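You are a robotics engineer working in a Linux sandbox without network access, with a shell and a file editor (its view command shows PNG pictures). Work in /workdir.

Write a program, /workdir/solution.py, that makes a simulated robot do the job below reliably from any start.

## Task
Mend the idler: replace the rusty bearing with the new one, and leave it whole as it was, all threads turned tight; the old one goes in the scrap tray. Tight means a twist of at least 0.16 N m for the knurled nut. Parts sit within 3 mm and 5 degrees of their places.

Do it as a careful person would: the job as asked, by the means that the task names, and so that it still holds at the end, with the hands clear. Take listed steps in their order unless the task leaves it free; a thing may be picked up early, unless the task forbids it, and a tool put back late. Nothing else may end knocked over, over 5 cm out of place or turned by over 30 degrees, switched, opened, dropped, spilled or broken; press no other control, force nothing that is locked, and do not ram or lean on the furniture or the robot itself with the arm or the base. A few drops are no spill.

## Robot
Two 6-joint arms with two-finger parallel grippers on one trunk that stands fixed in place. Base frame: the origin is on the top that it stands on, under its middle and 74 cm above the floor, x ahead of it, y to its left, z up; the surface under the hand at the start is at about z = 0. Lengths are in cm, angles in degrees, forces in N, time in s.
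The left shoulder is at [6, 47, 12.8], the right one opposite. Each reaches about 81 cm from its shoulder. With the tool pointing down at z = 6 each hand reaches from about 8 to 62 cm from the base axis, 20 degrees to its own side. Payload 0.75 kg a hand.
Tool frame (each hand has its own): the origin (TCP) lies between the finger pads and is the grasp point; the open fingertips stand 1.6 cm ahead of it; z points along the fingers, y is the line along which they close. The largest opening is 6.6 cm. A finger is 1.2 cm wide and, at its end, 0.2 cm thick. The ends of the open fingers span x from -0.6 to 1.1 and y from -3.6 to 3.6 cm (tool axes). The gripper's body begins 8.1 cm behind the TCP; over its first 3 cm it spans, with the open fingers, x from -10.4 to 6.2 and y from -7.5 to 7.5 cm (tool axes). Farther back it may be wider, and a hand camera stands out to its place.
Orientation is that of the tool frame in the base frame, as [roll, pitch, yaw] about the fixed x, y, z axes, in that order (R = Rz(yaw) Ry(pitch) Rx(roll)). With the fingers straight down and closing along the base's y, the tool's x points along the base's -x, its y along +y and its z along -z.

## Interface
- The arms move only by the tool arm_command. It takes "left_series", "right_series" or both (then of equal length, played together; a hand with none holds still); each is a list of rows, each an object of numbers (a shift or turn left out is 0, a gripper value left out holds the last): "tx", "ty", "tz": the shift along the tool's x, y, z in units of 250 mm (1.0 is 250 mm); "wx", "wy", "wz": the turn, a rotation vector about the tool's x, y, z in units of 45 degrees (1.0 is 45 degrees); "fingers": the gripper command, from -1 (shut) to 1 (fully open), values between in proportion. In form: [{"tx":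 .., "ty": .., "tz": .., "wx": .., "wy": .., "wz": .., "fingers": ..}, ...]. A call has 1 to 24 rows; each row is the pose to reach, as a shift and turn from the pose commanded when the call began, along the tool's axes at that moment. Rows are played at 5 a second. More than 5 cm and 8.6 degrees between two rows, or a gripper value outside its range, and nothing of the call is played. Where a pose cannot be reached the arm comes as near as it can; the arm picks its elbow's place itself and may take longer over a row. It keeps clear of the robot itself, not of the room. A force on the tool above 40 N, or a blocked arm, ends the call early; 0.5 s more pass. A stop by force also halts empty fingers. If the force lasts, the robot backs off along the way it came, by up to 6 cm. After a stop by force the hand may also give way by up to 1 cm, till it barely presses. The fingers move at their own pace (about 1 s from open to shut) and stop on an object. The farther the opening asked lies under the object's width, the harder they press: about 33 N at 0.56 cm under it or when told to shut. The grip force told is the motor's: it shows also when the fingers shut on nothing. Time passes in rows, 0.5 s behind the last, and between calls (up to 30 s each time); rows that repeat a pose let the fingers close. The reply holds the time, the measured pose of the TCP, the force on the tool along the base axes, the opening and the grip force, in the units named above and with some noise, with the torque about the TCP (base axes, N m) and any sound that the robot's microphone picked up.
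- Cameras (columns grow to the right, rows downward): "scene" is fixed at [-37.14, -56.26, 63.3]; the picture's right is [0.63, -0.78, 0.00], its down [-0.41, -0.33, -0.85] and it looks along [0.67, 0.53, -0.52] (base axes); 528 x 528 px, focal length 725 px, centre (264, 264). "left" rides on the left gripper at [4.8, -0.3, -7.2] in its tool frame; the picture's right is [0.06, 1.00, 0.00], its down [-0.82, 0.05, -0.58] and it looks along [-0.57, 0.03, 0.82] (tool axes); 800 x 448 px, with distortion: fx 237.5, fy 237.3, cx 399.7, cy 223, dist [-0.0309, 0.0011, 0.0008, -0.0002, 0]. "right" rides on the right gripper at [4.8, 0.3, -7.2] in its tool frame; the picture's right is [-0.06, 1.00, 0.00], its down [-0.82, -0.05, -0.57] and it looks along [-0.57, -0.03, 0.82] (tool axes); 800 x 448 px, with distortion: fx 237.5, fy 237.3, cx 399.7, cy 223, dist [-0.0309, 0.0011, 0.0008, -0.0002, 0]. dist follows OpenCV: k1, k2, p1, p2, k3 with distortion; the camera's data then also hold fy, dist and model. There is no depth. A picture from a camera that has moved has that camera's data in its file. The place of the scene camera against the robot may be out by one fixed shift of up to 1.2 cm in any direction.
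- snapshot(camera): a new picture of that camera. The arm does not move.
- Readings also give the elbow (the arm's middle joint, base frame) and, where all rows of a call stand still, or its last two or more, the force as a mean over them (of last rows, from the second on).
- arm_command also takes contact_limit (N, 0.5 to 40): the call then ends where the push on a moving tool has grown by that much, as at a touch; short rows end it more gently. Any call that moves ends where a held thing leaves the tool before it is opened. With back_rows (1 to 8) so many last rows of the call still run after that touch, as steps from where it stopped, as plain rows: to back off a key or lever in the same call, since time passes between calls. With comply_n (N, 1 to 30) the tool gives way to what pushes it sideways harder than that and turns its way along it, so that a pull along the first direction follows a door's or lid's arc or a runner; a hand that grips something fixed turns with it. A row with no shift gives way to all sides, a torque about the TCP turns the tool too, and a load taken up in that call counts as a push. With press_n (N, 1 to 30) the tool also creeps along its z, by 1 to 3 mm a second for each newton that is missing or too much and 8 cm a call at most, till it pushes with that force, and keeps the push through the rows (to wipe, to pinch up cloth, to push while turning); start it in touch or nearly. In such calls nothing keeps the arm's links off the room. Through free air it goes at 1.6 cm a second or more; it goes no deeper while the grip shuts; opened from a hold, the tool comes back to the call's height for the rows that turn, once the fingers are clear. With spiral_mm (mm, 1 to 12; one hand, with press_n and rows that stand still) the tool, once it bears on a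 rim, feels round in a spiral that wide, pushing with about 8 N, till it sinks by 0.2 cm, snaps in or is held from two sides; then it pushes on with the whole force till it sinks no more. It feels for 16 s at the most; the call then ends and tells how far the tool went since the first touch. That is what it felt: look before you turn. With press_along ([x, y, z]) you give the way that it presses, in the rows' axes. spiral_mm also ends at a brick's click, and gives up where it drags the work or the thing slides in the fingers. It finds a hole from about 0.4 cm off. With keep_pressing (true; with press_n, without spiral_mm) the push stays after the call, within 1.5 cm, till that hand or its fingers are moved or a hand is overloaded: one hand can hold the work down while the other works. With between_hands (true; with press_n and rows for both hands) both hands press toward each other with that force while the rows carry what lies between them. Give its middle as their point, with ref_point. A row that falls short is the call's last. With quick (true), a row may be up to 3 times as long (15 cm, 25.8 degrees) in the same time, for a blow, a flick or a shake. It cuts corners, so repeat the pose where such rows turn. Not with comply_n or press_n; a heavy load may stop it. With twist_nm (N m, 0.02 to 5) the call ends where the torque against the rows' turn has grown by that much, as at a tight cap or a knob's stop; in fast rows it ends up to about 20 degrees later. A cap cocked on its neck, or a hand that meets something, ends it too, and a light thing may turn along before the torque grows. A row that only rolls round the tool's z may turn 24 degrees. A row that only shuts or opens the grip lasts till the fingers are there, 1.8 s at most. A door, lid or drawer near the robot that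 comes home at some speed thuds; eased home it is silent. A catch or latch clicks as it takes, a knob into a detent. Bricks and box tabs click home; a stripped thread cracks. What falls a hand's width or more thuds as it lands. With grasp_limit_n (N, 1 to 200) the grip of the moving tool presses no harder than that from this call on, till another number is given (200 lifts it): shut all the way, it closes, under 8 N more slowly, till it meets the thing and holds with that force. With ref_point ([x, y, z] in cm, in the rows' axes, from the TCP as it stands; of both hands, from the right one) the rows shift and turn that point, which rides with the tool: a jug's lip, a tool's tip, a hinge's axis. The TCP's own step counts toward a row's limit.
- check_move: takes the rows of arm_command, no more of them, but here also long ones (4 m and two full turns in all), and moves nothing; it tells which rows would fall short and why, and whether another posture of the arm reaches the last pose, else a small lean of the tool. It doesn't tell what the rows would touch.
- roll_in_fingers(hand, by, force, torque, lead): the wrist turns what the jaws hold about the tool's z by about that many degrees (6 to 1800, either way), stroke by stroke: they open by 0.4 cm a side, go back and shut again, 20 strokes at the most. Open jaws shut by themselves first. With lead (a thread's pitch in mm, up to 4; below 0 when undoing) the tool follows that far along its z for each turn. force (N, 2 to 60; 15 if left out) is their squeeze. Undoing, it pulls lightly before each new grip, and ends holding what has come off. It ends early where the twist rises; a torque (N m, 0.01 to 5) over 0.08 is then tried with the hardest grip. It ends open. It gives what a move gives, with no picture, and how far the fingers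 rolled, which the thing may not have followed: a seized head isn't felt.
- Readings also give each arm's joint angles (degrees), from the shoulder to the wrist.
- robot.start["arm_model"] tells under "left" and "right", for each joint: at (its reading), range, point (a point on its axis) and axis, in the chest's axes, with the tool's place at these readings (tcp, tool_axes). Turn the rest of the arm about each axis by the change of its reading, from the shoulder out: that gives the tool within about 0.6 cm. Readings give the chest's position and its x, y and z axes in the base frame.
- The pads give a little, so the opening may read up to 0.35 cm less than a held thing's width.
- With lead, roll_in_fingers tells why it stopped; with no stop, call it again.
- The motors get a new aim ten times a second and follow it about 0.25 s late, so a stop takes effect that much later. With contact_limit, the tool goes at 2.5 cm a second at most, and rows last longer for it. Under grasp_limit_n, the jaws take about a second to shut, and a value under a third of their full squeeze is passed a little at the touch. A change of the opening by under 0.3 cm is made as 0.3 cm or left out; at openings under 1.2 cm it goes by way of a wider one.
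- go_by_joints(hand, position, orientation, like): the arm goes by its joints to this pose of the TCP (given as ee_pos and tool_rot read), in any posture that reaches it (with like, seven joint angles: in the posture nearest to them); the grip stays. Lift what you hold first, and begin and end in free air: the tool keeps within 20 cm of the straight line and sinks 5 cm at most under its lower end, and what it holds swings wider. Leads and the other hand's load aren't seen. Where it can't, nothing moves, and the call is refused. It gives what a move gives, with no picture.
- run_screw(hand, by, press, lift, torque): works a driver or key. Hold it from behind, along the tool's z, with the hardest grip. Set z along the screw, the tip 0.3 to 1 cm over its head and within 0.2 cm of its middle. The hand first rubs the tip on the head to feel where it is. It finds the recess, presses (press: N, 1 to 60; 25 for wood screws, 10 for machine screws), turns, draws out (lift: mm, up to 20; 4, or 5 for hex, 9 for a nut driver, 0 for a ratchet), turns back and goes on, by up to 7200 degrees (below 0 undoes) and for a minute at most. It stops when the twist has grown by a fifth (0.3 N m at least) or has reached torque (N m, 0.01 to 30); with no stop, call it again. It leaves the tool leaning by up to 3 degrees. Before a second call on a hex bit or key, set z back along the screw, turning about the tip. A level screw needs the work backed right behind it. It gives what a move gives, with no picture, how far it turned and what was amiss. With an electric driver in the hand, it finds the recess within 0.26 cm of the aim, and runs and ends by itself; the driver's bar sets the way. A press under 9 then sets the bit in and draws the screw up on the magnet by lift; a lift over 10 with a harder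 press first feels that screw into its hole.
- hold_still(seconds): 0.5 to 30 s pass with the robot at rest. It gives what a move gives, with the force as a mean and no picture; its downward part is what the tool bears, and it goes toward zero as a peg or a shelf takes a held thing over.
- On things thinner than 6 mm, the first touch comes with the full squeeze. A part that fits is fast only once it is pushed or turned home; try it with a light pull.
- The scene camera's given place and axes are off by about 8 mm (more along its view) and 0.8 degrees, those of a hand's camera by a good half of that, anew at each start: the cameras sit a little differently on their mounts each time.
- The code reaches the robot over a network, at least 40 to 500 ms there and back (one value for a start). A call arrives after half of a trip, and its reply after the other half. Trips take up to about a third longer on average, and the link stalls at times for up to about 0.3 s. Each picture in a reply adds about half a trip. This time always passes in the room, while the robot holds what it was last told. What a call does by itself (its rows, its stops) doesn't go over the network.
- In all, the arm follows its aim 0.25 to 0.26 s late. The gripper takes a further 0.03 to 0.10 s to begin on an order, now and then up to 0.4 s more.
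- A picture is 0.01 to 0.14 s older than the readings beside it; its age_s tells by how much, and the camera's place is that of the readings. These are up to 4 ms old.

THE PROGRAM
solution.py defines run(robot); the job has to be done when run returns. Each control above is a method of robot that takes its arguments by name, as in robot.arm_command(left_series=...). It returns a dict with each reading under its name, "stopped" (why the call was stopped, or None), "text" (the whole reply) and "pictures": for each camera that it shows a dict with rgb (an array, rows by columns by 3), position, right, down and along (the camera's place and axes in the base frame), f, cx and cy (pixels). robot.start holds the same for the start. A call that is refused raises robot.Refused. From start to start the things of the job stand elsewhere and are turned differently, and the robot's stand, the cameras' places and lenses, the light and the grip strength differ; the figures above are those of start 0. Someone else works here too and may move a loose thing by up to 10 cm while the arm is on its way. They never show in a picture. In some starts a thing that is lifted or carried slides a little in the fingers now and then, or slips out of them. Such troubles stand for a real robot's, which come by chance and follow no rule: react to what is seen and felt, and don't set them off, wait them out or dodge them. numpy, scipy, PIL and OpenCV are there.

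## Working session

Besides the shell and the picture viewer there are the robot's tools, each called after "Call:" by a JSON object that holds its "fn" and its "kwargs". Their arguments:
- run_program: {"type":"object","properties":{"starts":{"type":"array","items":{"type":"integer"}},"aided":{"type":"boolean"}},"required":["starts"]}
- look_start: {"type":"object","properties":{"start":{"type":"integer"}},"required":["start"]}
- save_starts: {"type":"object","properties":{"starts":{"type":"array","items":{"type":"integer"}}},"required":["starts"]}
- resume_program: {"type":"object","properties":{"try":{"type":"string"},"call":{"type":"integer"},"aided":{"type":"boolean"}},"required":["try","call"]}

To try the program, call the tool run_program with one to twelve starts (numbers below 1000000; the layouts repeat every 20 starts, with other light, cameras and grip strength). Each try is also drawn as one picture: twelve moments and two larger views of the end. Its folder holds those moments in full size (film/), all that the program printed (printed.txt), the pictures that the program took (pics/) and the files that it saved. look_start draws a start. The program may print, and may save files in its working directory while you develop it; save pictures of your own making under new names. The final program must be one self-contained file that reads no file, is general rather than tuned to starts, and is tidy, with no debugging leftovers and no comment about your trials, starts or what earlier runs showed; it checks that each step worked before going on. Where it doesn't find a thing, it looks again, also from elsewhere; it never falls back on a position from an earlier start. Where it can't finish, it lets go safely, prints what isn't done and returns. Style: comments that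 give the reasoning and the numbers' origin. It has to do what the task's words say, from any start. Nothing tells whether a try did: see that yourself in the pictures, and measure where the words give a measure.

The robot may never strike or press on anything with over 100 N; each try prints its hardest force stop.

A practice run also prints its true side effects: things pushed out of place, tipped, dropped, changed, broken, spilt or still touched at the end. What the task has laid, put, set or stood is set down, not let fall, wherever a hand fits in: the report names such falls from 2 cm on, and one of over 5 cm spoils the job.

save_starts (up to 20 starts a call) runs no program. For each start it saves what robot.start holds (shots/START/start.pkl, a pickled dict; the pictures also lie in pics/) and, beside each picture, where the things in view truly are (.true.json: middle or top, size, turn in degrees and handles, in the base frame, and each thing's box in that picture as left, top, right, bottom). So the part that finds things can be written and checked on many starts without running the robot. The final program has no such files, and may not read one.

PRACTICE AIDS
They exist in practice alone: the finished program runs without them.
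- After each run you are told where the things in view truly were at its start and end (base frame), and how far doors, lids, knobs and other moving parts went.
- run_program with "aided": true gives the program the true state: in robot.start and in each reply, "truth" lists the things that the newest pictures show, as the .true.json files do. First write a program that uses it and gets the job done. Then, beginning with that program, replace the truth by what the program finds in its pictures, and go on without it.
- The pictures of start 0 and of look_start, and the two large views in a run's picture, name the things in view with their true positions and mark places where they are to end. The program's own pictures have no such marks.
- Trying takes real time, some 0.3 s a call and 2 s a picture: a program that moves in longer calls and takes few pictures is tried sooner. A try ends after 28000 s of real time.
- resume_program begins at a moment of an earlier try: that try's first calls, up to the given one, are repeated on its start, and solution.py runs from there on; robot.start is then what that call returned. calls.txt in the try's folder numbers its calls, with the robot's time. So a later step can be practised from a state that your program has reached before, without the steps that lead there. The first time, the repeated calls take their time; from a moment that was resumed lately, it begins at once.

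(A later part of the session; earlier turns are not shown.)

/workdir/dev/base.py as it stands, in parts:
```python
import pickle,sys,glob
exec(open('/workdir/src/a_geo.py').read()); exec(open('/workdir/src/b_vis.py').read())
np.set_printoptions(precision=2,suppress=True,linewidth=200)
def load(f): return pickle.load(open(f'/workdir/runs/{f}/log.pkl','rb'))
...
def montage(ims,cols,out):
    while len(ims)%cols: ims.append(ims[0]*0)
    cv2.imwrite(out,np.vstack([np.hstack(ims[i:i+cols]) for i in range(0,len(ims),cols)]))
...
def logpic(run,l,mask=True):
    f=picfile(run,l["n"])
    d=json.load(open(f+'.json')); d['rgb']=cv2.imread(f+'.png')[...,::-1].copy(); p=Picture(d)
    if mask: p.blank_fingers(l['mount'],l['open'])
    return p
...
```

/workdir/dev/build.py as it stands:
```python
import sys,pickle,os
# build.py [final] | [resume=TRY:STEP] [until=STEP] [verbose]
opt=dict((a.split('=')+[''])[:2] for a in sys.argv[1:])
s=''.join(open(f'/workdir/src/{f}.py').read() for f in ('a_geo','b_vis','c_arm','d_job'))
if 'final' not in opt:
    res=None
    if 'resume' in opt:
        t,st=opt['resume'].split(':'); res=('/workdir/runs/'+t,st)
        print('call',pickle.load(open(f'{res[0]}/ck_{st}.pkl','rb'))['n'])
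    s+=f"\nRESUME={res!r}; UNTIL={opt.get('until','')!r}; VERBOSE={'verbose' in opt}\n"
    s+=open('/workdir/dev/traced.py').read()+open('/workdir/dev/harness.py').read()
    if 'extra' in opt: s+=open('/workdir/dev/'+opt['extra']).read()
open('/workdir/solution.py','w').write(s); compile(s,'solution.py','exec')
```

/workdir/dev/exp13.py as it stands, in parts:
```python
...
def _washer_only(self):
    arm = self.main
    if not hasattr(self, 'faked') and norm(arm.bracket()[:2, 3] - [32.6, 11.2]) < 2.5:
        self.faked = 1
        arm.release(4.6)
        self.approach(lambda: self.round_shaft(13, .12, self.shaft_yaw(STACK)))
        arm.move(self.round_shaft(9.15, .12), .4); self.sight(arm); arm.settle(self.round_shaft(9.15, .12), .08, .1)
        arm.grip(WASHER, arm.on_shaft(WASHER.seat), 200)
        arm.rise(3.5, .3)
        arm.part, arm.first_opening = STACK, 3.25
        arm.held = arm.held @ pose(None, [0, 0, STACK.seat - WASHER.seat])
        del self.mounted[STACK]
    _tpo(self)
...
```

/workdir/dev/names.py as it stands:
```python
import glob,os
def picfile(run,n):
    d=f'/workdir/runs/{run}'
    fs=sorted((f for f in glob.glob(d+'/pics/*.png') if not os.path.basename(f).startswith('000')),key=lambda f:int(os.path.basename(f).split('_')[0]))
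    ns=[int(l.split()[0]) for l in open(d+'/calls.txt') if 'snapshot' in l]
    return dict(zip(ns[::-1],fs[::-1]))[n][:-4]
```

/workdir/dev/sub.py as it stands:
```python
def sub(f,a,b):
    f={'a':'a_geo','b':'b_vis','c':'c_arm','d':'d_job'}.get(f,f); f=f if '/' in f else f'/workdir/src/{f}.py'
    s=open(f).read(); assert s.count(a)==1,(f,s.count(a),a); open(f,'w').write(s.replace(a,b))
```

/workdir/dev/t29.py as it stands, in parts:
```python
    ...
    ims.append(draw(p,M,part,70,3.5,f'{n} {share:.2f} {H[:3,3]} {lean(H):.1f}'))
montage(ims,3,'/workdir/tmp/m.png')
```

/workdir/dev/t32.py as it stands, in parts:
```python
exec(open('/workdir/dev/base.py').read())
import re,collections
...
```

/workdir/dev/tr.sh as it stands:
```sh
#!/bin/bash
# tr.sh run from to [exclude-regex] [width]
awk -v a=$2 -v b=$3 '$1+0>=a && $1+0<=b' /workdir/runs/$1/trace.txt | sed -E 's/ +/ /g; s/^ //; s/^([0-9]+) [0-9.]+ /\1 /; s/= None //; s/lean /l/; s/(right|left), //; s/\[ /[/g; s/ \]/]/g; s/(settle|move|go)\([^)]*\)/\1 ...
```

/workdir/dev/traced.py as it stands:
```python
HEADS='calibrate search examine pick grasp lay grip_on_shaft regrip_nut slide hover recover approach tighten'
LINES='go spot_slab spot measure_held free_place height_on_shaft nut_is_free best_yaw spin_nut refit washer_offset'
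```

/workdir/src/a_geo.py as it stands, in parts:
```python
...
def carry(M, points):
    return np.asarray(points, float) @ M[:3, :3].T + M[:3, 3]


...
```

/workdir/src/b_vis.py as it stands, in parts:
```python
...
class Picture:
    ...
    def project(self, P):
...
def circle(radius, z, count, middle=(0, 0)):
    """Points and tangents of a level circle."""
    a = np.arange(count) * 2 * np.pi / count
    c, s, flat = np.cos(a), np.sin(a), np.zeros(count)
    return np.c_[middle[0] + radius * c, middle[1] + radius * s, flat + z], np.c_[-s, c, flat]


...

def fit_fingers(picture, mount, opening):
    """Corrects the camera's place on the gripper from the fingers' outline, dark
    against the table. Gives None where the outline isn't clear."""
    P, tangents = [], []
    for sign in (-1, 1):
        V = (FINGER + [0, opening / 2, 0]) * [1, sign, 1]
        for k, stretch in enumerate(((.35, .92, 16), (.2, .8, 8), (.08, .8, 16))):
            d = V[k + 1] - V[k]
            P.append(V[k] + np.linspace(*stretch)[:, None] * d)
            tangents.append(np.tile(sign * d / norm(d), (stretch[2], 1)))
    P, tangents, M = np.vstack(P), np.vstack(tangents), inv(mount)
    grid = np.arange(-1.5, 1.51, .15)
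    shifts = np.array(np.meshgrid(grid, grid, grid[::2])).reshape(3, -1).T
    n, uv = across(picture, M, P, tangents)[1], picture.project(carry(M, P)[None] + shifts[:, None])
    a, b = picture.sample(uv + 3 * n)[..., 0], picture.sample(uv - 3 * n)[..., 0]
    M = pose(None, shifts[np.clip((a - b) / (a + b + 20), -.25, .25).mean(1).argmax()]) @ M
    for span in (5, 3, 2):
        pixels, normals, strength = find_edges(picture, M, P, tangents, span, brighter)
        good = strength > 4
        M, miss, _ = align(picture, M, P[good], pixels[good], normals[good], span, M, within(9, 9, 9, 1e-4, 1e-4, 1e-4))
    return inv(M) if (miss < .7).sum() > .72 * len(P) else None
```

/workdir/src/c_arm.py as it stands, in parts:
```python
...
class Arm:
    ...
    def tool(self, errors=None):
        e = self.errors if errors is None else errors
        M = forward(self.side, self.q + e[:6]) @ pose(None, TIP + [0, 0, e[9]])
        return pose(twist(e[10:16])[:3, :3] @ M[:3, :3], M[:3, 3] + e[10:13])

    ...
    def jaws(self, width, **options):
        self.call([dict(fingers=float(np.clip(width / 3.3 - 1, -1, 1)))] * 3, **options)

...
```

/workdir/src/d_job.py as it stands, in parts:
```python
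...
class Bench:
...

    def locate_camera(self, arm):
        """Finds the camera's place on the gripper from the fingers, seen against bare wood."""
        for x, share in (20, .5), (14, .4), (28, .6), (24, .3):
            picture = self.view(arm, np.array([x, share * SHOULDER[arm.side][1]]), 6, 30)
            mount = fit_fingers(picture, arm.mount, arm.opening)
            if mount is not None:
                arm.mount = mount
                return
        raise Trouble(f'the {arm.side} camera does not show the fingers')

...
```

```bash
cd /workdir && X="move\(|settle|sighted|TRUE (scrap|spares|rusty|idler)|best_yaw|free_place|release|  go|refit|< (pick|search|grasp|approach)"; dev/tr.sh 028_start19 198 294 "$X" 120 | grep -v " \. tip" | awk 'NR<=22 || /TROUB|< lay|washer_off|grip\(/'; echo; dev/tr.sh 028_start0 272 296 "$X" 130| grep -v " \. tip"; echo; dev/tr.sh 028_start2 76 104 "$X" 130
```

```text
198 TRUE step pulley [32.6, 11.0, 13.9] 1 0
198 TRUE flanged bush [32.6, 11.0, 15.9] 1 0
200 TRUE step pulley [32.7, 10.9, 14.2] 0 0
200 TRUE flanged bush [32.7, 10.9, 16.2] 0 0
202 TRUE step pulley [32.7, 10.9, 14.6] 0 0
202 TRUE flanged bush [32.7, 10.9, 16.6] 0 0
202 < slide = 12.15 tip [0.14 -0.23 16.52] l0.3 q5 79 open 3.21 Mz 0.00 part [0.08 -0.3 12.15]/0.1 
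203 TROUBLE the pulley slipped out of the left hand
205 SOUND heard: thud
206 move tip [-29.26 3.71 20.97] l2.2 q5 -29 open 4.68 Mz 0.01 
207 go tip [-0.25 2.05 14.71] l0.5 q5 2 open 4.68 Mz 0.04 
208 TRUE step pulley [4.0, 14.6, 2.5] 0 0
208 TRUE flanged bush [4.0, 14.6, 4.5] 0 0
209 height_on_shaft(pulley, 0.20) tip [-0.25 2.01 14.74] l0.5 q5 2 open 4.68 Mz 0.04 
210 go tip [-28.48 5.13 15.03] l0.4 q5 2 open 4.68 Mz -0.04 
211 spot() = [4.56 14.85 -0.1]/0.7 
213 < recover tip [-28.48 5.13 15.03] l0.4 q5 2 open 4.68 Mz -0.04 
215 go tip [-27.89 4.75 15.41] l0.2 q5 2 open 4.98 Mz 0.06 
216 spot() = [4.51 14.86 -0.12]/0.6 
217 go tip [-27.93 2.86 11.32] l0.3 q5 2 open 4.98 Mz 0.00 
218 TRUE rubber bush [11.9, 27.4, -27.0] 0 0
218 washer_offset(pic, [4.76 18.92 20.1]/35.5, [4.51 14.86 -0.12]/0.6) tip [-27.93 2.86 11.32] l0.3 q5 2 open 4.98 Mz 0.
244 grip(washer, [14.95 12.89 -0.16]/0.3, 200) = True tip [-18.09 1.43 -0.03] l0.1 q5 -14 open 3.08 Mz 0.03 part [-18.08
262 < lay tip [-28.65 3.36 9.22] l1.3 q5 1 open 4.07 Mz 0.05 
267 washer_offset(pic, [4.91 18.91 20.25]/36.2, [4.58 14.78 -0.18]/0.8) = [-0.11 0.01 -0.03] tip [-27.82 2.74 11.53] l0.
276 grip(pulley, [4.58 14.86 -0.2]/1.1, 200) = True tip [-28.58 3.27 4.] l0.1 q5 -29 open 3.36 Mz 0.02 part [-28.59 3.3 
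294 < lay tip [-23.04 1.36 7.58] l0.5 q5 1 open 4.26 Mz 0.01 

273 grip(new bearing, [14.02 1.15 0.22]/0.1, 200) = True tip [-9.38 8.81 0.44] l0.3 q5 45 open 2.86 Mz -0.05 part [-9.21 8.93 0.22
274 move tip [-9.42 8.72 2.34] l0.2 q5 45 open 2.86 Mz 0.00 part [-9.24 8.84 2.12]/0.3 
275 TRUE new bearing [13.3, 1.3, 2.4] 0 0
275 measure_held(right) = True tip [-9.42 8.72 2.34] l0.2 q5 45 open 2.86 Mz 0.00 part [-9.2 8.87 2.04]/0.2 held [-0.26 -0. 0.3]/0
276 measure_held(right) = True tip [-9.42 8.72 2.34] l0.2 q5 45 open 2.86 Mz 0.00 part [-9.2 8.87 2.04]/0.1 held [-0.27 -0.01 0.3]
277 TROUBLE the new bearing slipped out of the right hand
277 STOPPED stopped in row 9 (right hand): the held thing left the tool; the commanded pose is now the measured one F [0.0, -1.0, 
282 move tip [-9.36 8.79 14.76] l0.4 q5 46 open 4.70 Mz -0.01 
284 move tip [0.19 -1.14 13.22] l0.5 q5 -1 open 4.70 Mz 0.06 
284 go tip [0.19 -1.14 13.22] l0.5 q5 -1 open 4.70 Mz 0.06 
285 TRUE new bearing [12.8, 1.8, 0.6] 0 0
286 height_on_shaft(new bearing, 0.20) tip [0.17 -1.09 13.21] l0.5 q5 -1 open 4.70 Mz 0.06 
287 go tip [-9.13 7.6 14.74] l0.1 q5 -1 open 4.70 Mz -0.04 
288 spot() = [13.68 1.55 0.09]/1.8 
288 < recover tip [-9.13 7.6 14.74] l0.1 q5 -1 open 4.70 Mz -0.04 
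290 go tip [-9.27 8.19 14.63] l0.2 q5 -1 open 4.99 Mz 0.03 
291 spot() = [13.69 1.57 0.07]/0.6 
292 go tip [-8.78 8.34 7.24] l5.5 q5 -17 open 4.99 Mz 0.01 
294 go tip [-8.84 9.75 4.64] l10.2 q5 -53 open 4.99 Mz 0.08 
295 < examine = [13.71 1.46 0.28]/0.0 tip [-8.84 9.75 4.64] l10.2 q5 -53 open 4.99 Mz 0.08 

76 . tip [0.19 0.26 11.16] l0.8 q5 -166 open 2.62 Mz -0.10 part [0.04 0. 10.67]/0.4 F [0.8 4.6 1.7]
76 roll(-332, 20) = -331.58 tip [0.19 0.26 11.16] l0.8 q5 -166 open 2.62 Mz -0.10 part [0.04 0. 10.67]/0.4 
76 spin_nut(-1) = True tip [0.19 0.26 11.16] l0.8 q5 -166 open 2.62 Mz -0.10 part [0.04 0. 10.67]/0.4 
78 roll(331.87) = 331.51 tip [0.03 0.33 11.15] l0.8 q5 166 open 4.00 Mz 0.03 
79 TRUE knurled nut [19.1, -6.1, 11.4] 0 145.0
79 height_on_shaft(nut, 0.05) = 10.70 tip [0.05 0.36 11.15] l0.8 q5 166 open 4.00 Mz 0.03 
80 grip(nut, [19.6 -6.42 10.7]/0.0, 18) = True tip [0.05 0.36 11.15] l0.8 q5 166 open 2.62 Mz -0.01 part [0.03 -0. 10.7]/0.6 
80 < regrip_nut tip [0.05 0.36 11.15] l0.8 q5 166 open 2.62 Mz -0.01 part [0.03 -0. 10.7]/0.6 
81 . tip [0.22 0.31 11.21] l0.9 q5 -166 open 2.62 Mz -0.07 part [0.03 -0. 10.76]/0.3 F [1.5 6.2 1.2]
81 roll(-332, 20) = -331.23 tip [0.22 0.31 11.21] l0.9 q5 -166 open 2.62 Mz -0.07 part [0.03 -0. 10.76]/0.3 
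81 spin_nut(-1) = True tip [0.22 0.31 11.21] l0.9 q5 -166 open 2.62 Mz -0.07 part [0.03 -0. 10.76]/0.3 
82 . tip [0.22 0.35 11.48] l0.7 q5 -166 open 2.62 Mz -0.03 part [0.04 0.04 11.02]/0.1 F [-3.7 -12.5 -16.5]
83 . tip [0.22 0.39 11.73] l0.7 q5 -166 open 2.59 Mz -0.03 part [0.04 0.08 11.27]/0.2 F [-1.1 -9.5 -14.5]
83 nut_is_free() = True tip [0.22 0.39 11.73] l0.7 q5 -166 open 2.59 Mz -0.03 part [0.04 0.08 11.27]/0.2 
84 TROUBLE the nut slipped out of the right hand
84 STOPPED stopped in row 7 (right hand): the held thing left the tool; the commanded pose is now the measured one F [-0.4, -1.1, 
89 move tip [0.14 0.37 14.46] l0.7 q5 -166 open 4.74 Mz -0.05 
91 go tip [0.31 -1.46 13.57] l1.0 q5 0 open 4.74 Mz 0.01 
92 TRUE knurled nut [19.1, -6.1, 11.6] 0 127.0
93 height_on_shaft(nut, 0.20) = 10.77 tip [0.26 -1.49 13.56] l0.9 q5 0 open 4.74 Mz 0.01 
93 < recover tip [0.26 -1.49 13.56] l0.9 q5 0 open 4.74 Mz 0.01 
95 go tip [-0.07 0.11 13.86] l0.4 q5 1 open 3.94 Mz 0.01 
97 move tip [-0.08 0.04 11.38] l0.3 q5 1 open 3.94 Mz -0.04 
100 grip(nut, [19.64 -6.41 10.77]/0.0, 200) = True tip [-0.02 0.04 11.36] l0.2 q5 1 open 2.59 Mz -0.02 part [-0.03 0.01 10.77]/0.1
100 < grip_on_shaft tip [-0.02 0.04 11.36] l0.2 q5 1 open 2.59 Mz -0.02 part [-0.03 0.01 10.77]/0.1 
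101 . tip [-0.07 0.07 11.39] l0.2 q5 -48 open 2.59 Mz -0.08 part [-0.05 0.04 10.8]/0.3 F [-6.7 -10.1 5.8]
101 roll(-50, 3) = -49.28 tip [-0.07 0.07 11.39] l0.2 q5 -48 open 2.59 Mz -0.08 part [-0.05 0.04 10.8]/0.3 
```

```bash
cd /workdir && python3 - <<'EOF'
exec(open('/workdir/dev/sub.py').read())
sub('d','''        arm = self.main
        start = arm.tool()[2, 3]
''','''        arm = self.main
        arm.jaws(0, grasp_limit_n=self.FULL_GRIP)
        start = arm.tool()[2, 3]
''')
EOF
python3 dev/build.py verbose
```

```text
(no output)
```

Call:
{"fn": "run_program", "kwargs": {"starts": [102,103,104,106,108,109,110,111,113,115,116,117], "aided": true}}

```text
start 102: the program ran to its end; ended at 997 s after 610 calls; force stops 0; side effects: none; picture: runs/029_start102/film.png
truly, at the start (base frame, cm): idler bracket middle [19.1, -6.1, 5.5], turned -112.0 degrees; new bearing middle [27.9, 32.7, 1.5], turned 116.0 degrees; step pulley middle [19.1, -6.1, 6.4], turned -112.0 degrees; flanged bush middle [19.1, -6.1, 8.4], turned -112.0 degrees; end washer middle [19.1, -6.1, 9.9], turned -112.0 degrees; knurled nut middle [19.1, -6.1, 10.9], turned -112.0 degrees; scrap top [23.8, -25.4, 0.4], turned -63.0 degrees; spares board middle [27.3, 38.4, 0.8], turned -67.0 degrees; scrap tray middle [23.8, -25.4, 1.3], turned -63.0 degrees
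truly, at the end (base frame, cm): idler bracket middle [19.1, -6.1, 5.5], turned -112.0 degrees; new bearing middle [19.1, -6.1, 3.4], turned -121.0 degrees; step pulley middle [19.1, -6.0, 6.4], turned -112.0 degrees; flanged bush middle [19.1, -6.0, 8.4], turned -112.0 degrees; end washer middle [19.1, -6.0, 9.9], turned -111.0 degrees; knurled nut middle [19.1, -6.1, 10.9], turned 41.0 degrees; rusty bearing middle [24.1, -25.2, 1.0], turned -130.0 degrees; scrap top [23.8, -25.4, 0.4], turned -63.0 degrees; spares board middle [27.3, 38.4, 0.8], turned -67.0 degrees; scrap tray middle [23.8, -25.4, 1.3], turned -63.0 degrees; pulley leaflet middle [45.4, 4.1, 13.3], turned -94.0 degrees
survey@0 nutoff@31 stackoff@134 scrap@192 newon@249 stackon@417 nuton@482 rest@609 DONE 610 997.4 right wall 2235 cpu 15

start 103: the program ran to its end; ended at 801 s after 480 calls; force stops 0; side effects: none; picture: runs/029_start103/film.png
truly, at the start (base frame, cm): idler bracket middle [22.4, 7.9, 5.5], turned -56.0 degrees; new bearing middle [32.6, 45.9, 1.5], turned -29.0 degrees; step pulley middle [22.4, 7.9, 6.4], turned -56.0 degrees; flanged bush middle [22.4, 7.9, 8.4], turned -56.0 degrees; end washer middle [22.4, 7.9, 9.9], turned -56.0 degrees; knurled nut middle [22.4, 7.9, 10.9], turned -56.0 degrees; scrap top [33.0, -22.7, 0.4], turned -112.0 degrees; pulley leaflet middle [55.3, -0.3, 13.3], turned -87.0 degrees; scrap tray middle [33.0, -22.7, 1.3], turned -112.0 degrees; spares board middle [30.2, 42.8, 0.8], turned -114.0 degrees
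truly, at the end (base frame, cm): idler bracket middle [22.4, 7.9, 5.5], turned -56.0 degrees; step pulley middle [22.4, 7.9, 6.4], turned -57.0 degrees; flanged bush middle [22.4, 7.9, 8.4], turned -57.0 degrees; end washer middle [22.4, 7.9, 9.9], turned -57.0 degrees; knurled nut middle [22.4, 7.9, 10.9], turned 125.0 degrees; rusty bearing middle [33.0, -22.7, 1.0], turned -30.0 degrees; scrap top [33.0, -22.7, 0.4], turned -112.0 degrees; spares board middle [30.2, 42.8, 0.8], turned -114.0 degrees; scrap tray middle [33.0, -22.7, 1.3], turned -112.0 degrees
survey@0 nutoff@31 stackoff@112 scrap@170 newon@257 stackon@314 nuton@376 rest@479 DONE 480 801.3 left wall 1976 cpu 12

start 104: the program ran to its end; ended at 1062 s after 612 calls; force stops 0; side effects: none; picture: runs/029_start104/film.png
truly, at the start (base frame, cm): idler bracket middle [22.0, 5.2, 5.5], turned -102.0 degrees; new bearing middle [37.7, 40.6, 1.5], turned 142.0 degrees; step pulley middle [22.0, 5.2, 6.4], turned -102.0 degrees; flanged bush middle [22.0, 5.2, 8.4], turned -102.0 degrees; end washer middle [22.0, 5.2, 9.9], turned -102.0 degrees; knurled nut middle [22.0, 5.2, 10.9], turned -102.0 degrees; scrap top [41.9, -18.9, 0.4], turned -61.0 degrees; pulley leaflet middle [57.7, 8.7, 13.3], turned -86.0 degrees; spares board middle [36.6, 34.6, 0.8], turned -70.0 degrees; scrap tray middle [41.9, -18.9, 1.3], turned -61.0 degrees
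truly, at the end (base frame, cm): idler bracket middle [22.5, 5.6, 5.5], turned -97.0 degrees; step pulley middle [22.5, 5.6, 6.4], turned -178.0 degrees; flanged bush middle [22.5, 5.6, 8.4], turned -178.0 degrees; end washer middle [22.5, 5.6, 9.9], turned -178.0 degrees; knurled nut middle [22.5, 5.6, 10.9], turned 57.0 degrees; rusty bearing middle [41.6, -18.9, 1.0], turned -158.0 degrees; scrap top [41.9, -18.9, 0.4], turned -61.0 degrees; spares board middle [36.6, 34.6, 0.8], turned -70.0 degrees; scrap tray middle [41.9, -18.9, 1.3], turned -61.0 degrees; pulley leaflet middle [57.7, 8.7, 13.3], turned -86.0 degrees
survey@0 nutoff@37 stackoff@126 scrap@177 newon@265 stackon@319 [441: the washer is not in its place] nuton@511 rest@611 DONE 612 1061.7 left wall 2512 cpu 14

start 106: the program ran to its end; ended at 961 s after 559 calls; force stops 0; side effects: none; picture: runs/029_start106/film.png
truly, at the start (base frame, cm): idler bracket middle [23.3, 1.7, 5.5], turned -159.0 degrees; new bearing middle [34.4, 37.9, 1.5], turned -13.0 degrees; step pulley middle [23.3, 1.7, 6.4], turned -159.0 degrees; flanged bush middle [23.3, 1.7, 8.4], turned -159.0 degrees; end washer middle [23.3, 1.7, 9.9], turned -159.0 degrees; knurled nut middle [23.3, 1.7, 10.9], turned -159.0 degrees; scrap top [29.8, -23.5, 0.4], turned -92.0 degrees; scrap tray middle [29.8, -23.5, 1.3], turned -92.0 degrees; pulley leaflet middle [49.3, -1.4, 13.3], turned -89.0 degrees; spares board middle [30.0, 36.5, 0.8], turned -91.0 degrees
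truly, at the end (base frame, cm): idler bracket middle [23.3, 1.8, 5.5], turned -159.0 degrees; step pulley middle [23.4, 1.8, 6.4], turned -159.0 degrees; flanged bush middle [23.4, 1.8, 8.4], turned -159.0 degrees; end washer middle [23.3, 1.8, 9.9], turned -159.0 degrees; knurled nut middle [23.3, 1.8, 10.9], turned -68.0 degrees; rusty bearing middle [29.8, -23.6, 1.0], turned 143.0 degrees; scrap top [29.8, -23.5, 0.4], turned -92.0 degrees; spares board middle [30.0, 36.5, 0.8], turned -91.0 degrees; scrap tray middle [29.8, -23.5, 1.3], turned -92.0 degrees; pulley leaflet middle [49.3, -1.4, 13.3], turned -89.0 degrees
survey@0 nutoff@31 stackoff@147 scrap@207 newon@307 stackon@388 nuton@450 rest@557 DONE 559 960.9 left wall 2314 cpu 12

start 108: the program ran to its end; ended at 858 s after 487 calls; force stops 0; side effects: none; picture: runs/029_start108/film.png
truly, at the start (base frame, cm): idler bracket middle [23.5, 17.2, 5.5], turned -132.0 degrees; new bearing middle [32.3, 39.9, 1.5], turned 58.0 degrees; step pulley middle [23.5, 17.2, 6.4], turned -132.0 degrees; end washer middle [23.5, 17.2, 9.9], turned -132.0 degrees; knurled nut middle [23.5, 17.2, 10.9], turned -132.0 degrees; scrap top [28.0, -22.1, 0.4], turned -114.0 degrees; spares board middle [31.3, 35.6, 0.8], turned -99.0 degrees; pulley leaflet middle [49.6, 12.8, 13.3], turned -92.0 degrees; scrap tray middle [28.0, -22.1, 1.3], turned -114.0 degrees
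truly, at the end (base frame, cm): idler bracket middle [23.5, 17.2, 5.5], turned -132.0 degrees; step pulley middle [23.5, 17.1, 6.4], turned -132.0 degrees; end washer middle [23.5, 17.2, 9.9], turned -132.0 degrees; knurled nut middle [23.5, 17.2, 10.9], turned 35.0 degrees; rusty bearing middle [28.0, -22.1, 1.0], turned -172.0 degrees; scrap top [28.0, -22.1, 0.4], turned -114.0 degrees; spares board middle [31.3, 35.6, 0.8], turned -99.0 degrees; scrap tray middle [28.0, -22.1, 1.3], turned -114.0 degrees; pulley leaflet middle [49.6, 12.8, 13.3], turned -92.0 degrees
survey@0 nutoff@32 stackoff@121 scrap@163 newon@253 stackon@308 nuton@367 rest@486 DONE 487 858.3 left wall 2033 cpu 12

start 109: the program ran to its end; ended at 954 s after 574 calls; force stops 0; side effects: none; picture: runs/029_start109/film.png
truly, at the start (base frame, cm): idler bracket middle [27.1, 15.8, 5.5], turned -76.0 degrees; new bearing middle [26.1, 34.3, 1.1], turned 41.0 degrees; step pulley middle [27.1, 15.8, 6.4], turned -76.0 degrees; flanged bush middle [27.1, 15.8, 8.4], turned -76.0 degrees; end washer middle [27.1, 15.8, 9.9], turned -76.0 degrees; knurled nut middle [27.1, 15.8, 10.9], turned -76.0 degrees; scrap top [25.8, -20.1, 0.4], turned -112.0 degrees; pulley leaflet middle [47.0, 11.0, 13.3], turned -93.0 degrees; spares board middle [28.0, 42.4, 0.8], turned -87.0 degrees; scrap tray middle [25.8, -20.1, 1.3], turned -112.0 degrees
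truly, at the end (base frame, cm): idler bracket middle [27.1, 15.8, 5.5], turned -76.0 degrees; step pulley middle [27.1, 15.8, 6.4], turned -76.0 degrees; flanged bush middle [27.1, 15.8, 8.4], turned -76.0 degrees; end washer middle [27.1, 15.7, 9.9], turned -77.0 degrees; knurled nut middle [27.1, 15.8, 10.9], turned 73.0 degrees; rusty bearing middle [25.7, -19.9, 1.0], turned -124.0 degrees; scrap top [25.8, -20.1, 0.4], turned -112.0 degrees; spares board middle [28.0, 42.4, 0.8], turned -87.0 degrees; scrap tray middle [25.8, -20.1, 1.3], turned -112.0 degrees; pulley leaflet middle [47.0, 11.0, 13.3], turned -93.0 degrees
survey@0 [10: the right camera does not show the fingers] [24: the right camera does not show the fingers] [38: the right camera does not show the fingers] nutoff@80 stackoff@160 scrap@215 newon@311 stackon@404 nuton@471 rest@573 DONE 574 953.9 left wall 2114 cpu 14

start 110: the program ran to its end; ended at 564 s after 286 calls; force stops 0; side effects: id washer is still touched; picture: runs/029_start110/film.png
truly, at the start (base frame, cm): idler bracket middle [26.4, 3.2, 5.5], turned -101.0 degrees; new bearing middle [24.0, 37.5, 1.2], turned 123.0 degrees; step pulley middle [26.4, 3.2, 6.4], turned -101.0 degrees; flanged bush middle [26.4, 3.2, 8.4], turned -101.0 degrees; end washer middle [26.4, 3.2, 9.9], turned -101.0 degrees; knurled nut middle [26.4, 3.2, 10.9], turned -101.0 degrees; scrap top [39.4, -20.9, 0.4], turned -62.0 degrees; pulley leaflet middle [52.5, 16.0, 13.3], turned -83.0 degrees; scrap tray middle [39.4, -20.9, 1.3], turned -62.0 degrees; spares board middle [28.1, 42.1, 0.8], turned -64.0 degrees
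truly, at the end (base frame, cm): idler bracket middle [26.4, 3.2, 5.5], turned -101.0 degrees; new bearing middle [24.0, 37.5, 1.2], turned 123.0 degrees; step pulley middle [30.5, 14.7, 3.3], turned -62.0 degrees; flanged bush middle [30.6, 15.2, 5.3], turned -62.0 degrees; end washer middle [40.2, 5.9, 16.2], turned -49.0 degrees; knurled nut middle [17.6, 17.6, 0.8], turned -96.0 degrees; rusty bearing middle [26.4, 3.2, 3.4], turned -101.0 degrees; scrap top [39.4, -20.9, 0.4], turned -62.0 degrees; pulley leaflet middle [52.5, 16.0, 13.3], turned -83.0 degrees; scrap tray middle [39.4, -20.9, 1.3], turned -62.0 degrees; spares board middle [28.1, 42.1, 0.8], turned -64.0 degrees
survey@0 nutoff@31 stackoff@115 [158: the pulley slipped out of the left hand] [190: the pulley was not found] [222: the pulley was not found] [254: the pulley was not found] [286: the pulley was not found] FAILED 286 Trouble('the pulley was not found')

start 111: the program ran to its end; ended at 827 s after 498 calls; force stops 0; side effects: none; picture: runs/029_start111/film.png
truly, at the start (base frame, cm): idler bracket middle [23.7, 5.9, 5.5], turned -80.0 degrees; new bearing middle [36.2, 37.6, 1.5], turned 79.0 degrees; step pulley middle [23.7, 5.9, 6.4], turned -80.0 degrees; flanged bush middle [23.7, 5.9, 8.4], turned -80.0 degrees; end washer middle [23.7, 5.9, 9.9], turned -80.0 degrees; knurled nut middle [23.7, 5.9, 10.9], turned -80.0 degrees; scrap top [37.9, -28.4, 0.4], turned -99.0 degrees; pulley leaflet middle [54.4, 17.0, 13.3], turned -89.0 degrees; scrap tray middle [37.9, -28.4, 1.3], turned -99.0 degrees; spares board middle [34.0, 34.7, 0.8], turned -88.0 degrees
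truly, at the end (base frame, cm): idler bracket middle [23.7, 5.9, 5.5], turned -80.0 degrees; step pulley middle [23.7, 5.9, 6.4], turned -80.0 degrees; flanged bush middle [23.7, 5.9, 8.4], turned -80.0 degrees; end washer middle [23.8, 5.9, 9.9], turned -80.0 degrees; knurled nut middle [23.7, 5.9, 10.9], turned 100.0 degrees; rusty bearing middle [38.0, -28.3, 1.0], turned -156.0 degrees; scrap top [37.9, -28.4, 0.4], turned -99.0 degrees; spares board middle [34.0, 34.7, 0.8], turned -88.0 degrees; scrap tray middle [37.9, -28.4, 1.3], turned -99.0 degrees; pulley leaflet middle [54.4, 17.0, 13.3], turned -89.0 degrees
survey@0 nutoff@31 stackoff@114 scrap@184 newon@277 stackon@327 nuton@399 rest@497 DONE 498 827.0 left wall 2022 cpu 12

start 113: the program ran to its end; ended at 888 s after 519 calls; force stops 0; side effects: none; picture: runs/029_start113/film.png
truly, at the start (base frame, cm): idler bracket middle [14.5, 0.5, 5.5], turned -76.0 degrees; new bearing middle [36.7, 40.4, 1.5], turned 136.0 degrees; step pulley middle [14.5, 0.5, 6.4], turned -76.0 degrees; flanged bush middle [14.5, 0.5, 8.4], turned -76.0 degrees; end washer middle [14.5, 0.5, 9.9], turned -76.0 degrees; knurled nut middle [14.5, 0.5, 10.9], turned -76.0 degrees; scrap top [39.0, -12.8, 0.4], turned -101.0 degrees; scrap tray middle [39.0, -12.8, 1.3], turned -101.0 degrees; pulley leaflet middle [55.2, 22.5, 13.3], turned -88.0 degrees; spares board middle [33.2, 39.0, 0.8], turned -57.0 degrees
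truly, at the end (base frame, cm): idler bracket middle [14.6, 0.6, 5.5], turned -76.0 degrees; step pulley middle [14.6, 0.6, 6.4], turned -75.0 degrees; flanged bush middle [14.6, 0.6, 8.4], turned -75.0 degrees; end washer middle [14.6, 0.6, 9.9], turned -76.0 degrees; knurled nut middle [14.6, 0.6, 10.9], turned 87.0 degrees; rusty bearing middle [39.2, -12.7, 1.0], turned -82.0 degrees; scrap top [39.0, -12.8, 0.4], turned -101.0 degrees; spares board middle [33.2, 39.0, 0.8], turned -57.0 degrees; pulley leaflet middle [55.2, 22.5, 13.3], turned -88.0 degrees; scrap tray middle [39.0, -12.8, 1.3], turned -101.0 degrees
survey@0 nutoff@31 stackoff@129 scrap@188 newon@286 stackon@341 nuton@404 rest@516 DONE 519 888.2 left wall 2055 cpu 12

start 115: the program ran to its end; ended at 863 s after 470 calls; force stops 0; side effects: none; picture: runs/029_start115/film.png
truly, at the start (base frame, cm): idler bracket middle [14.6, 2.6, 5.5], turned -87.0 degrees; new bearing middle [21.3, 28.9, 1.5], turned -85.0 degrees; step pulley middle [14.6, 2.6, 6.4], turned -87.0 degrees; flanged bush middle [14.6, 2.6, 8.4], turned -87.0 degrees; end washer middle [14.6, 2.6, 9.9], turned -87.0 degrees; knurled nut middle [14.6, 2.6, 10.9], turned -87.0 degrees; scrap top [22.7, -19.7, 0.4], turned -85.0 degrees; pulley leaflet middle [39.7, 12.6, 13.3], turned -94.0 degrees; scrap tray middle [22.7, -19.7, 1.3], turned -85.0 degrees; spares board middle [21.5, 35.7, 0.8], turned -128.0 degrees
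truly, at the end (base frame, cm): idler bracket middle [14.6, 2.7, 5.5], turned -87.0 degrees; step pulley middle [14.6, 2.6, 6.4], turned -87.0 degrees; flanged bush middle [14.6, 2.6, 8.4], turned -87.0 degrees; end washer middle [14.6, 2.6, 9.9], turned -87.0 degrees; knurled nut middle [14.6, 2.7, 10.9], turned 84.0 degrees; rusty bearing middle [23.2, -19.8, 1.0], turned 149.0 degrees; scrap top [23.0, -19.8, 0.4], turned -85.0 degrees; spares board middle [21.5, 35.7, 0.8], turned -128.0 degrees; pulley leaflet middle [39.7, 12.6, 13.3], turned -94.0 degrees; scrap tray middle [23.0, -19.8, 1.3], turned -85.0 degrees
survey@0 nutoff@33 stackoff@126 scrap@174 newon@259 stackon@305 nuton@364 rest@468 DONE 470 863.0 left wall 2063 cpu 12

start 116: the program ran to its end; ended at 101 s after 66 calls; force stops 0; side effects: none; picture: runs/029_start116/film.png
truly, at the start (base frame, cm): idler bracket middle [15.0, -5.7, 5.5], turned -137.0 degrees; new bearing middle [25.0, 35.5, 1.0], turned -164.0 degrees; step pulley middle [15.0, -5.7, 6.4], turned -137.0 degrees; flanged bush middle [15.0, -5.7, 8.4], turned -137.0 degrees; end washer middle [15.0, -5.7, 9.9], turned -137.0 degrees; knurled nut middle [15.0, -5.7, 10.9], turned -137.0 degrees; scrap top [25.7, -26.3, 0.4], turned -91.0 degrees; spares board middle [33.4, 32.3, 0.8], turned -66.0 degrees; scrap tray middle [25.7, -26.3, 1.3], turned -91.0 degrees; pulley leaflet middle [48.4, -12.4, 13.3], turned -92.0 degrees
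truly, at the end (base frame, cm): idler bracket middle [15.0, -5.7, 5.5], turned -137.0 degrees; new bearing middle [25.0, 35.5, 1.0], turned -164.0 degrees; step pulley middle [15.0, -5.7, 6.4], turned -137.0 degrees; end washer middle [15.0, -5.7, 9.9], turned -137.0 degrees; knurled nut middle [15.0, -5.7, 10.9], turned -137.0 degrees; scrap top [25.7, -26.3, 0.4], turned -91.0 degrees; spares board middle [33.4, 32.3, 0.8], turned -66.0 degrees; scrap tray middle [25.7, -26.3, 1.3], turned -91.0 degrees; pulley leaflet middle [48.4, -12.4, 13.3], turned -92.0 degrees
survey@0 [10: the left camera does not show the fingers] [24: the left camera does not show the fingers] [38: the left camera does not show the fingers] [52: the left camera does not show the fingers] [66: the left camera does not show the fingers] FAILED 66 Trouble('the left camera does not show the fingers')

start 117: the program ran to its end; ended at 106 s after 66 calls; force stops 0; side effects: none; picture: runs/029_start117/film.png
truly, at the start (base frame, cm): idler bracket middle [16.6, 8.7, 5.5], turned -113.0 degrees; new bearing middle [29.5, 28.7, 1.1], turned 31.0 degrees; step pulley middle [16.6, 8.7, 6.4], turned -113.0 degrees; end washer middle [16.6, 8.7, 9.9], turned -113.0 degrees; knurled nut middle [16.6, 8.7, 10.9], turned -113.0 degrees; scrap top [38.2, -28.5, 0.4], turned -85.0 degrees; spares board middle [35.2, 31.1, 0.8], turned -86.0 degrees; pulley leaflet middle [52.5, 10.6, 13.3], turned -91.0 degrees; scrap tray middle [38.2, -28.5, 1.3], turned -85.0 degrees
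truly, at the end (base frame, cm): idler bracket middle [16.6, 8.7, 5.5], turned -113.0 degrees; new bearing middle [29.5, 28.7, 1.1], turned 31.0 degrees; step pulley middle [16.6, 8.7, 6.4], turned -113.0 degrees; end washer middle [16.6, 8.7, 9.9], turned -113.0 degrees; knurled nut middle [16.6, 8.7, 10.9], turned -113.0 degrees; scrap top [38.2, -28.5, 0.4], turned -85.0 degrees; scrap tray middle [38.2, -28.5, 1.3], turned -85.0 degrees; spares board middle [35.2, 31.1, 0.8], turned -86.0 degrees; pulley leaflet middle [52.5, 10.6, 13.3], turned -91.0 degrees
survey@0 [10: the right camera does not show the fingers] [24: the right camera does not show the fingers] [38: the right camera does not show the fingers] [52: the right camera does not show the fingers] [66: the right camera does not show the fingers] FAILED 66 Trouble('the right camera does not show the fingers')
```

```bash
cd /workdir && cat > dev/t33.py <<'EOF'
exec(open('/workdir/dev/base.py').read())
import inspect,re
src=open('/workdir/src/b_vis.py').read(); f=src[src.index('def fit_fingers'):]
f=f[:f.rindex('    return')]+'    return inv(M),miss,P,good,pixels\n'
exec(f)
ims=[]
for run in sorted(glob.glob('/workdir/runs/02[89]*')):
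    run=run.split('/')[-1]; out=[]; seen=set()
    for a in load(run)['pics']:
        if 'locate_camera' in a['fn'] and (a['side'] not in seen):
            seen.add(a['side']); p=logpic(run,a,False)
            m,miss,P,good,px=fit_fingers(p,a['mount'],a['open'])
            sh=(miss<.7).sum()/len(P)
            out.append(f"{a['side'][0]} {sh:.2f} {(miss<1.2).sum()/len(P):.2f} {m[:3,3]-a['mount'][:3,3]}")
            if sh<=.72:
                im=cv2.resize(np.uint8(p.image[150:310,200:600,::-1]),None,fx=3,fy=3,interpolation=cv2.INTER_CUBIC)
                for u in p.project(carry(inv(m),P)): cv2.circle(im,tuple(np.int32(((u-[200,150]+.5)*3-.5)*16)),20,(0,255,0),-1,cv2.LINE_AA,4)
                ims.append(im[:330])
    print(run,' | '.join(out))
montage(ims,1,'/workdir/tmp/m.png')
EOF
python3 dev/t33.py
```

```text
028_start0 l 0.97 0.99 [-0.59  0.5   0.34] | r 0.96 0.97 [ 0.54  0.32 -0.75]
028_start1 r 0.95 0.95 [-0.41  0.68  0.65] | l 0.93 0.96 [-0.34  0.26 -0.04]
028_start19 r 0.99 1.00 [ 0.3   0.   -0.25] | l 0.72 0.91 [-0.06 -0.35 -0.14]
028_start2 l 0.76 1.00 [-0.48  0.46  0.05] | r 0.99 0.99 [0.56 0.35 0.07]
028_start5 r 0.96 1.00 [0.48 0.09 0.03] | l 0.97 0.99 [-0.27  0.33  0.18]
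029_start102 l 0.96 1.00 [ 0.07  0.52 -0.05] | r 0.96 0.99 [ 0.45 -0.49 -0.6 ]
029_start103 r 0.85 0.97 [ 0.32  0.32 -0.43] | l 0.72 0.80 [-0.08  0.08 -0.39]
029_start104 l 0.80 0.91 [0.05 0.36 0.1 ] | r 0.96 0.99 [ 0.3  -0.14 -0.01]
029_start106 r 1.00 1.00 [-0.05  0.35  0.16] | l 0.99 1.00 [-0.11 -0.23 -0.19]
029_start108 r 0.97 1.00 [ 0.39 -0.12 -0.17] | l 0.97 1.00 [-0.54 -0.02 -0.11]
029_start109 r 0.71 0.79 [ 0.7  -0.13 -0.34] | l 0.99 1.00 [-0.06  0.3  -0.09]
029_start110 r 0.84 1.00 [-0.38  0.14  0.1 ] | l 1.00 1.00 [ 0.19  0.08 -0.7 ]
029_start111 r 0.95 1.00 [ 1.39 -0.1  -1.33] | l 0.76 1.00 [ 0.24  0.27 -0.33]
029_start113 r 0.96 0.99 [ 0.03  0.17 -0.09] | l 0.93 0.95 [ 0.32 -0.1   0.09]
029_start115 r 0.70 0.93 [ 0.11  0.2  -0.21] | l 0.78 0.94 [ 0.26  0.96 -0.95]
029_start116 l 0.70 0.74 [-0.03  0.31 -0.26]
029_start117 r 0.66 0.68 [ 0.27 -0.12 -0.3 ]
```

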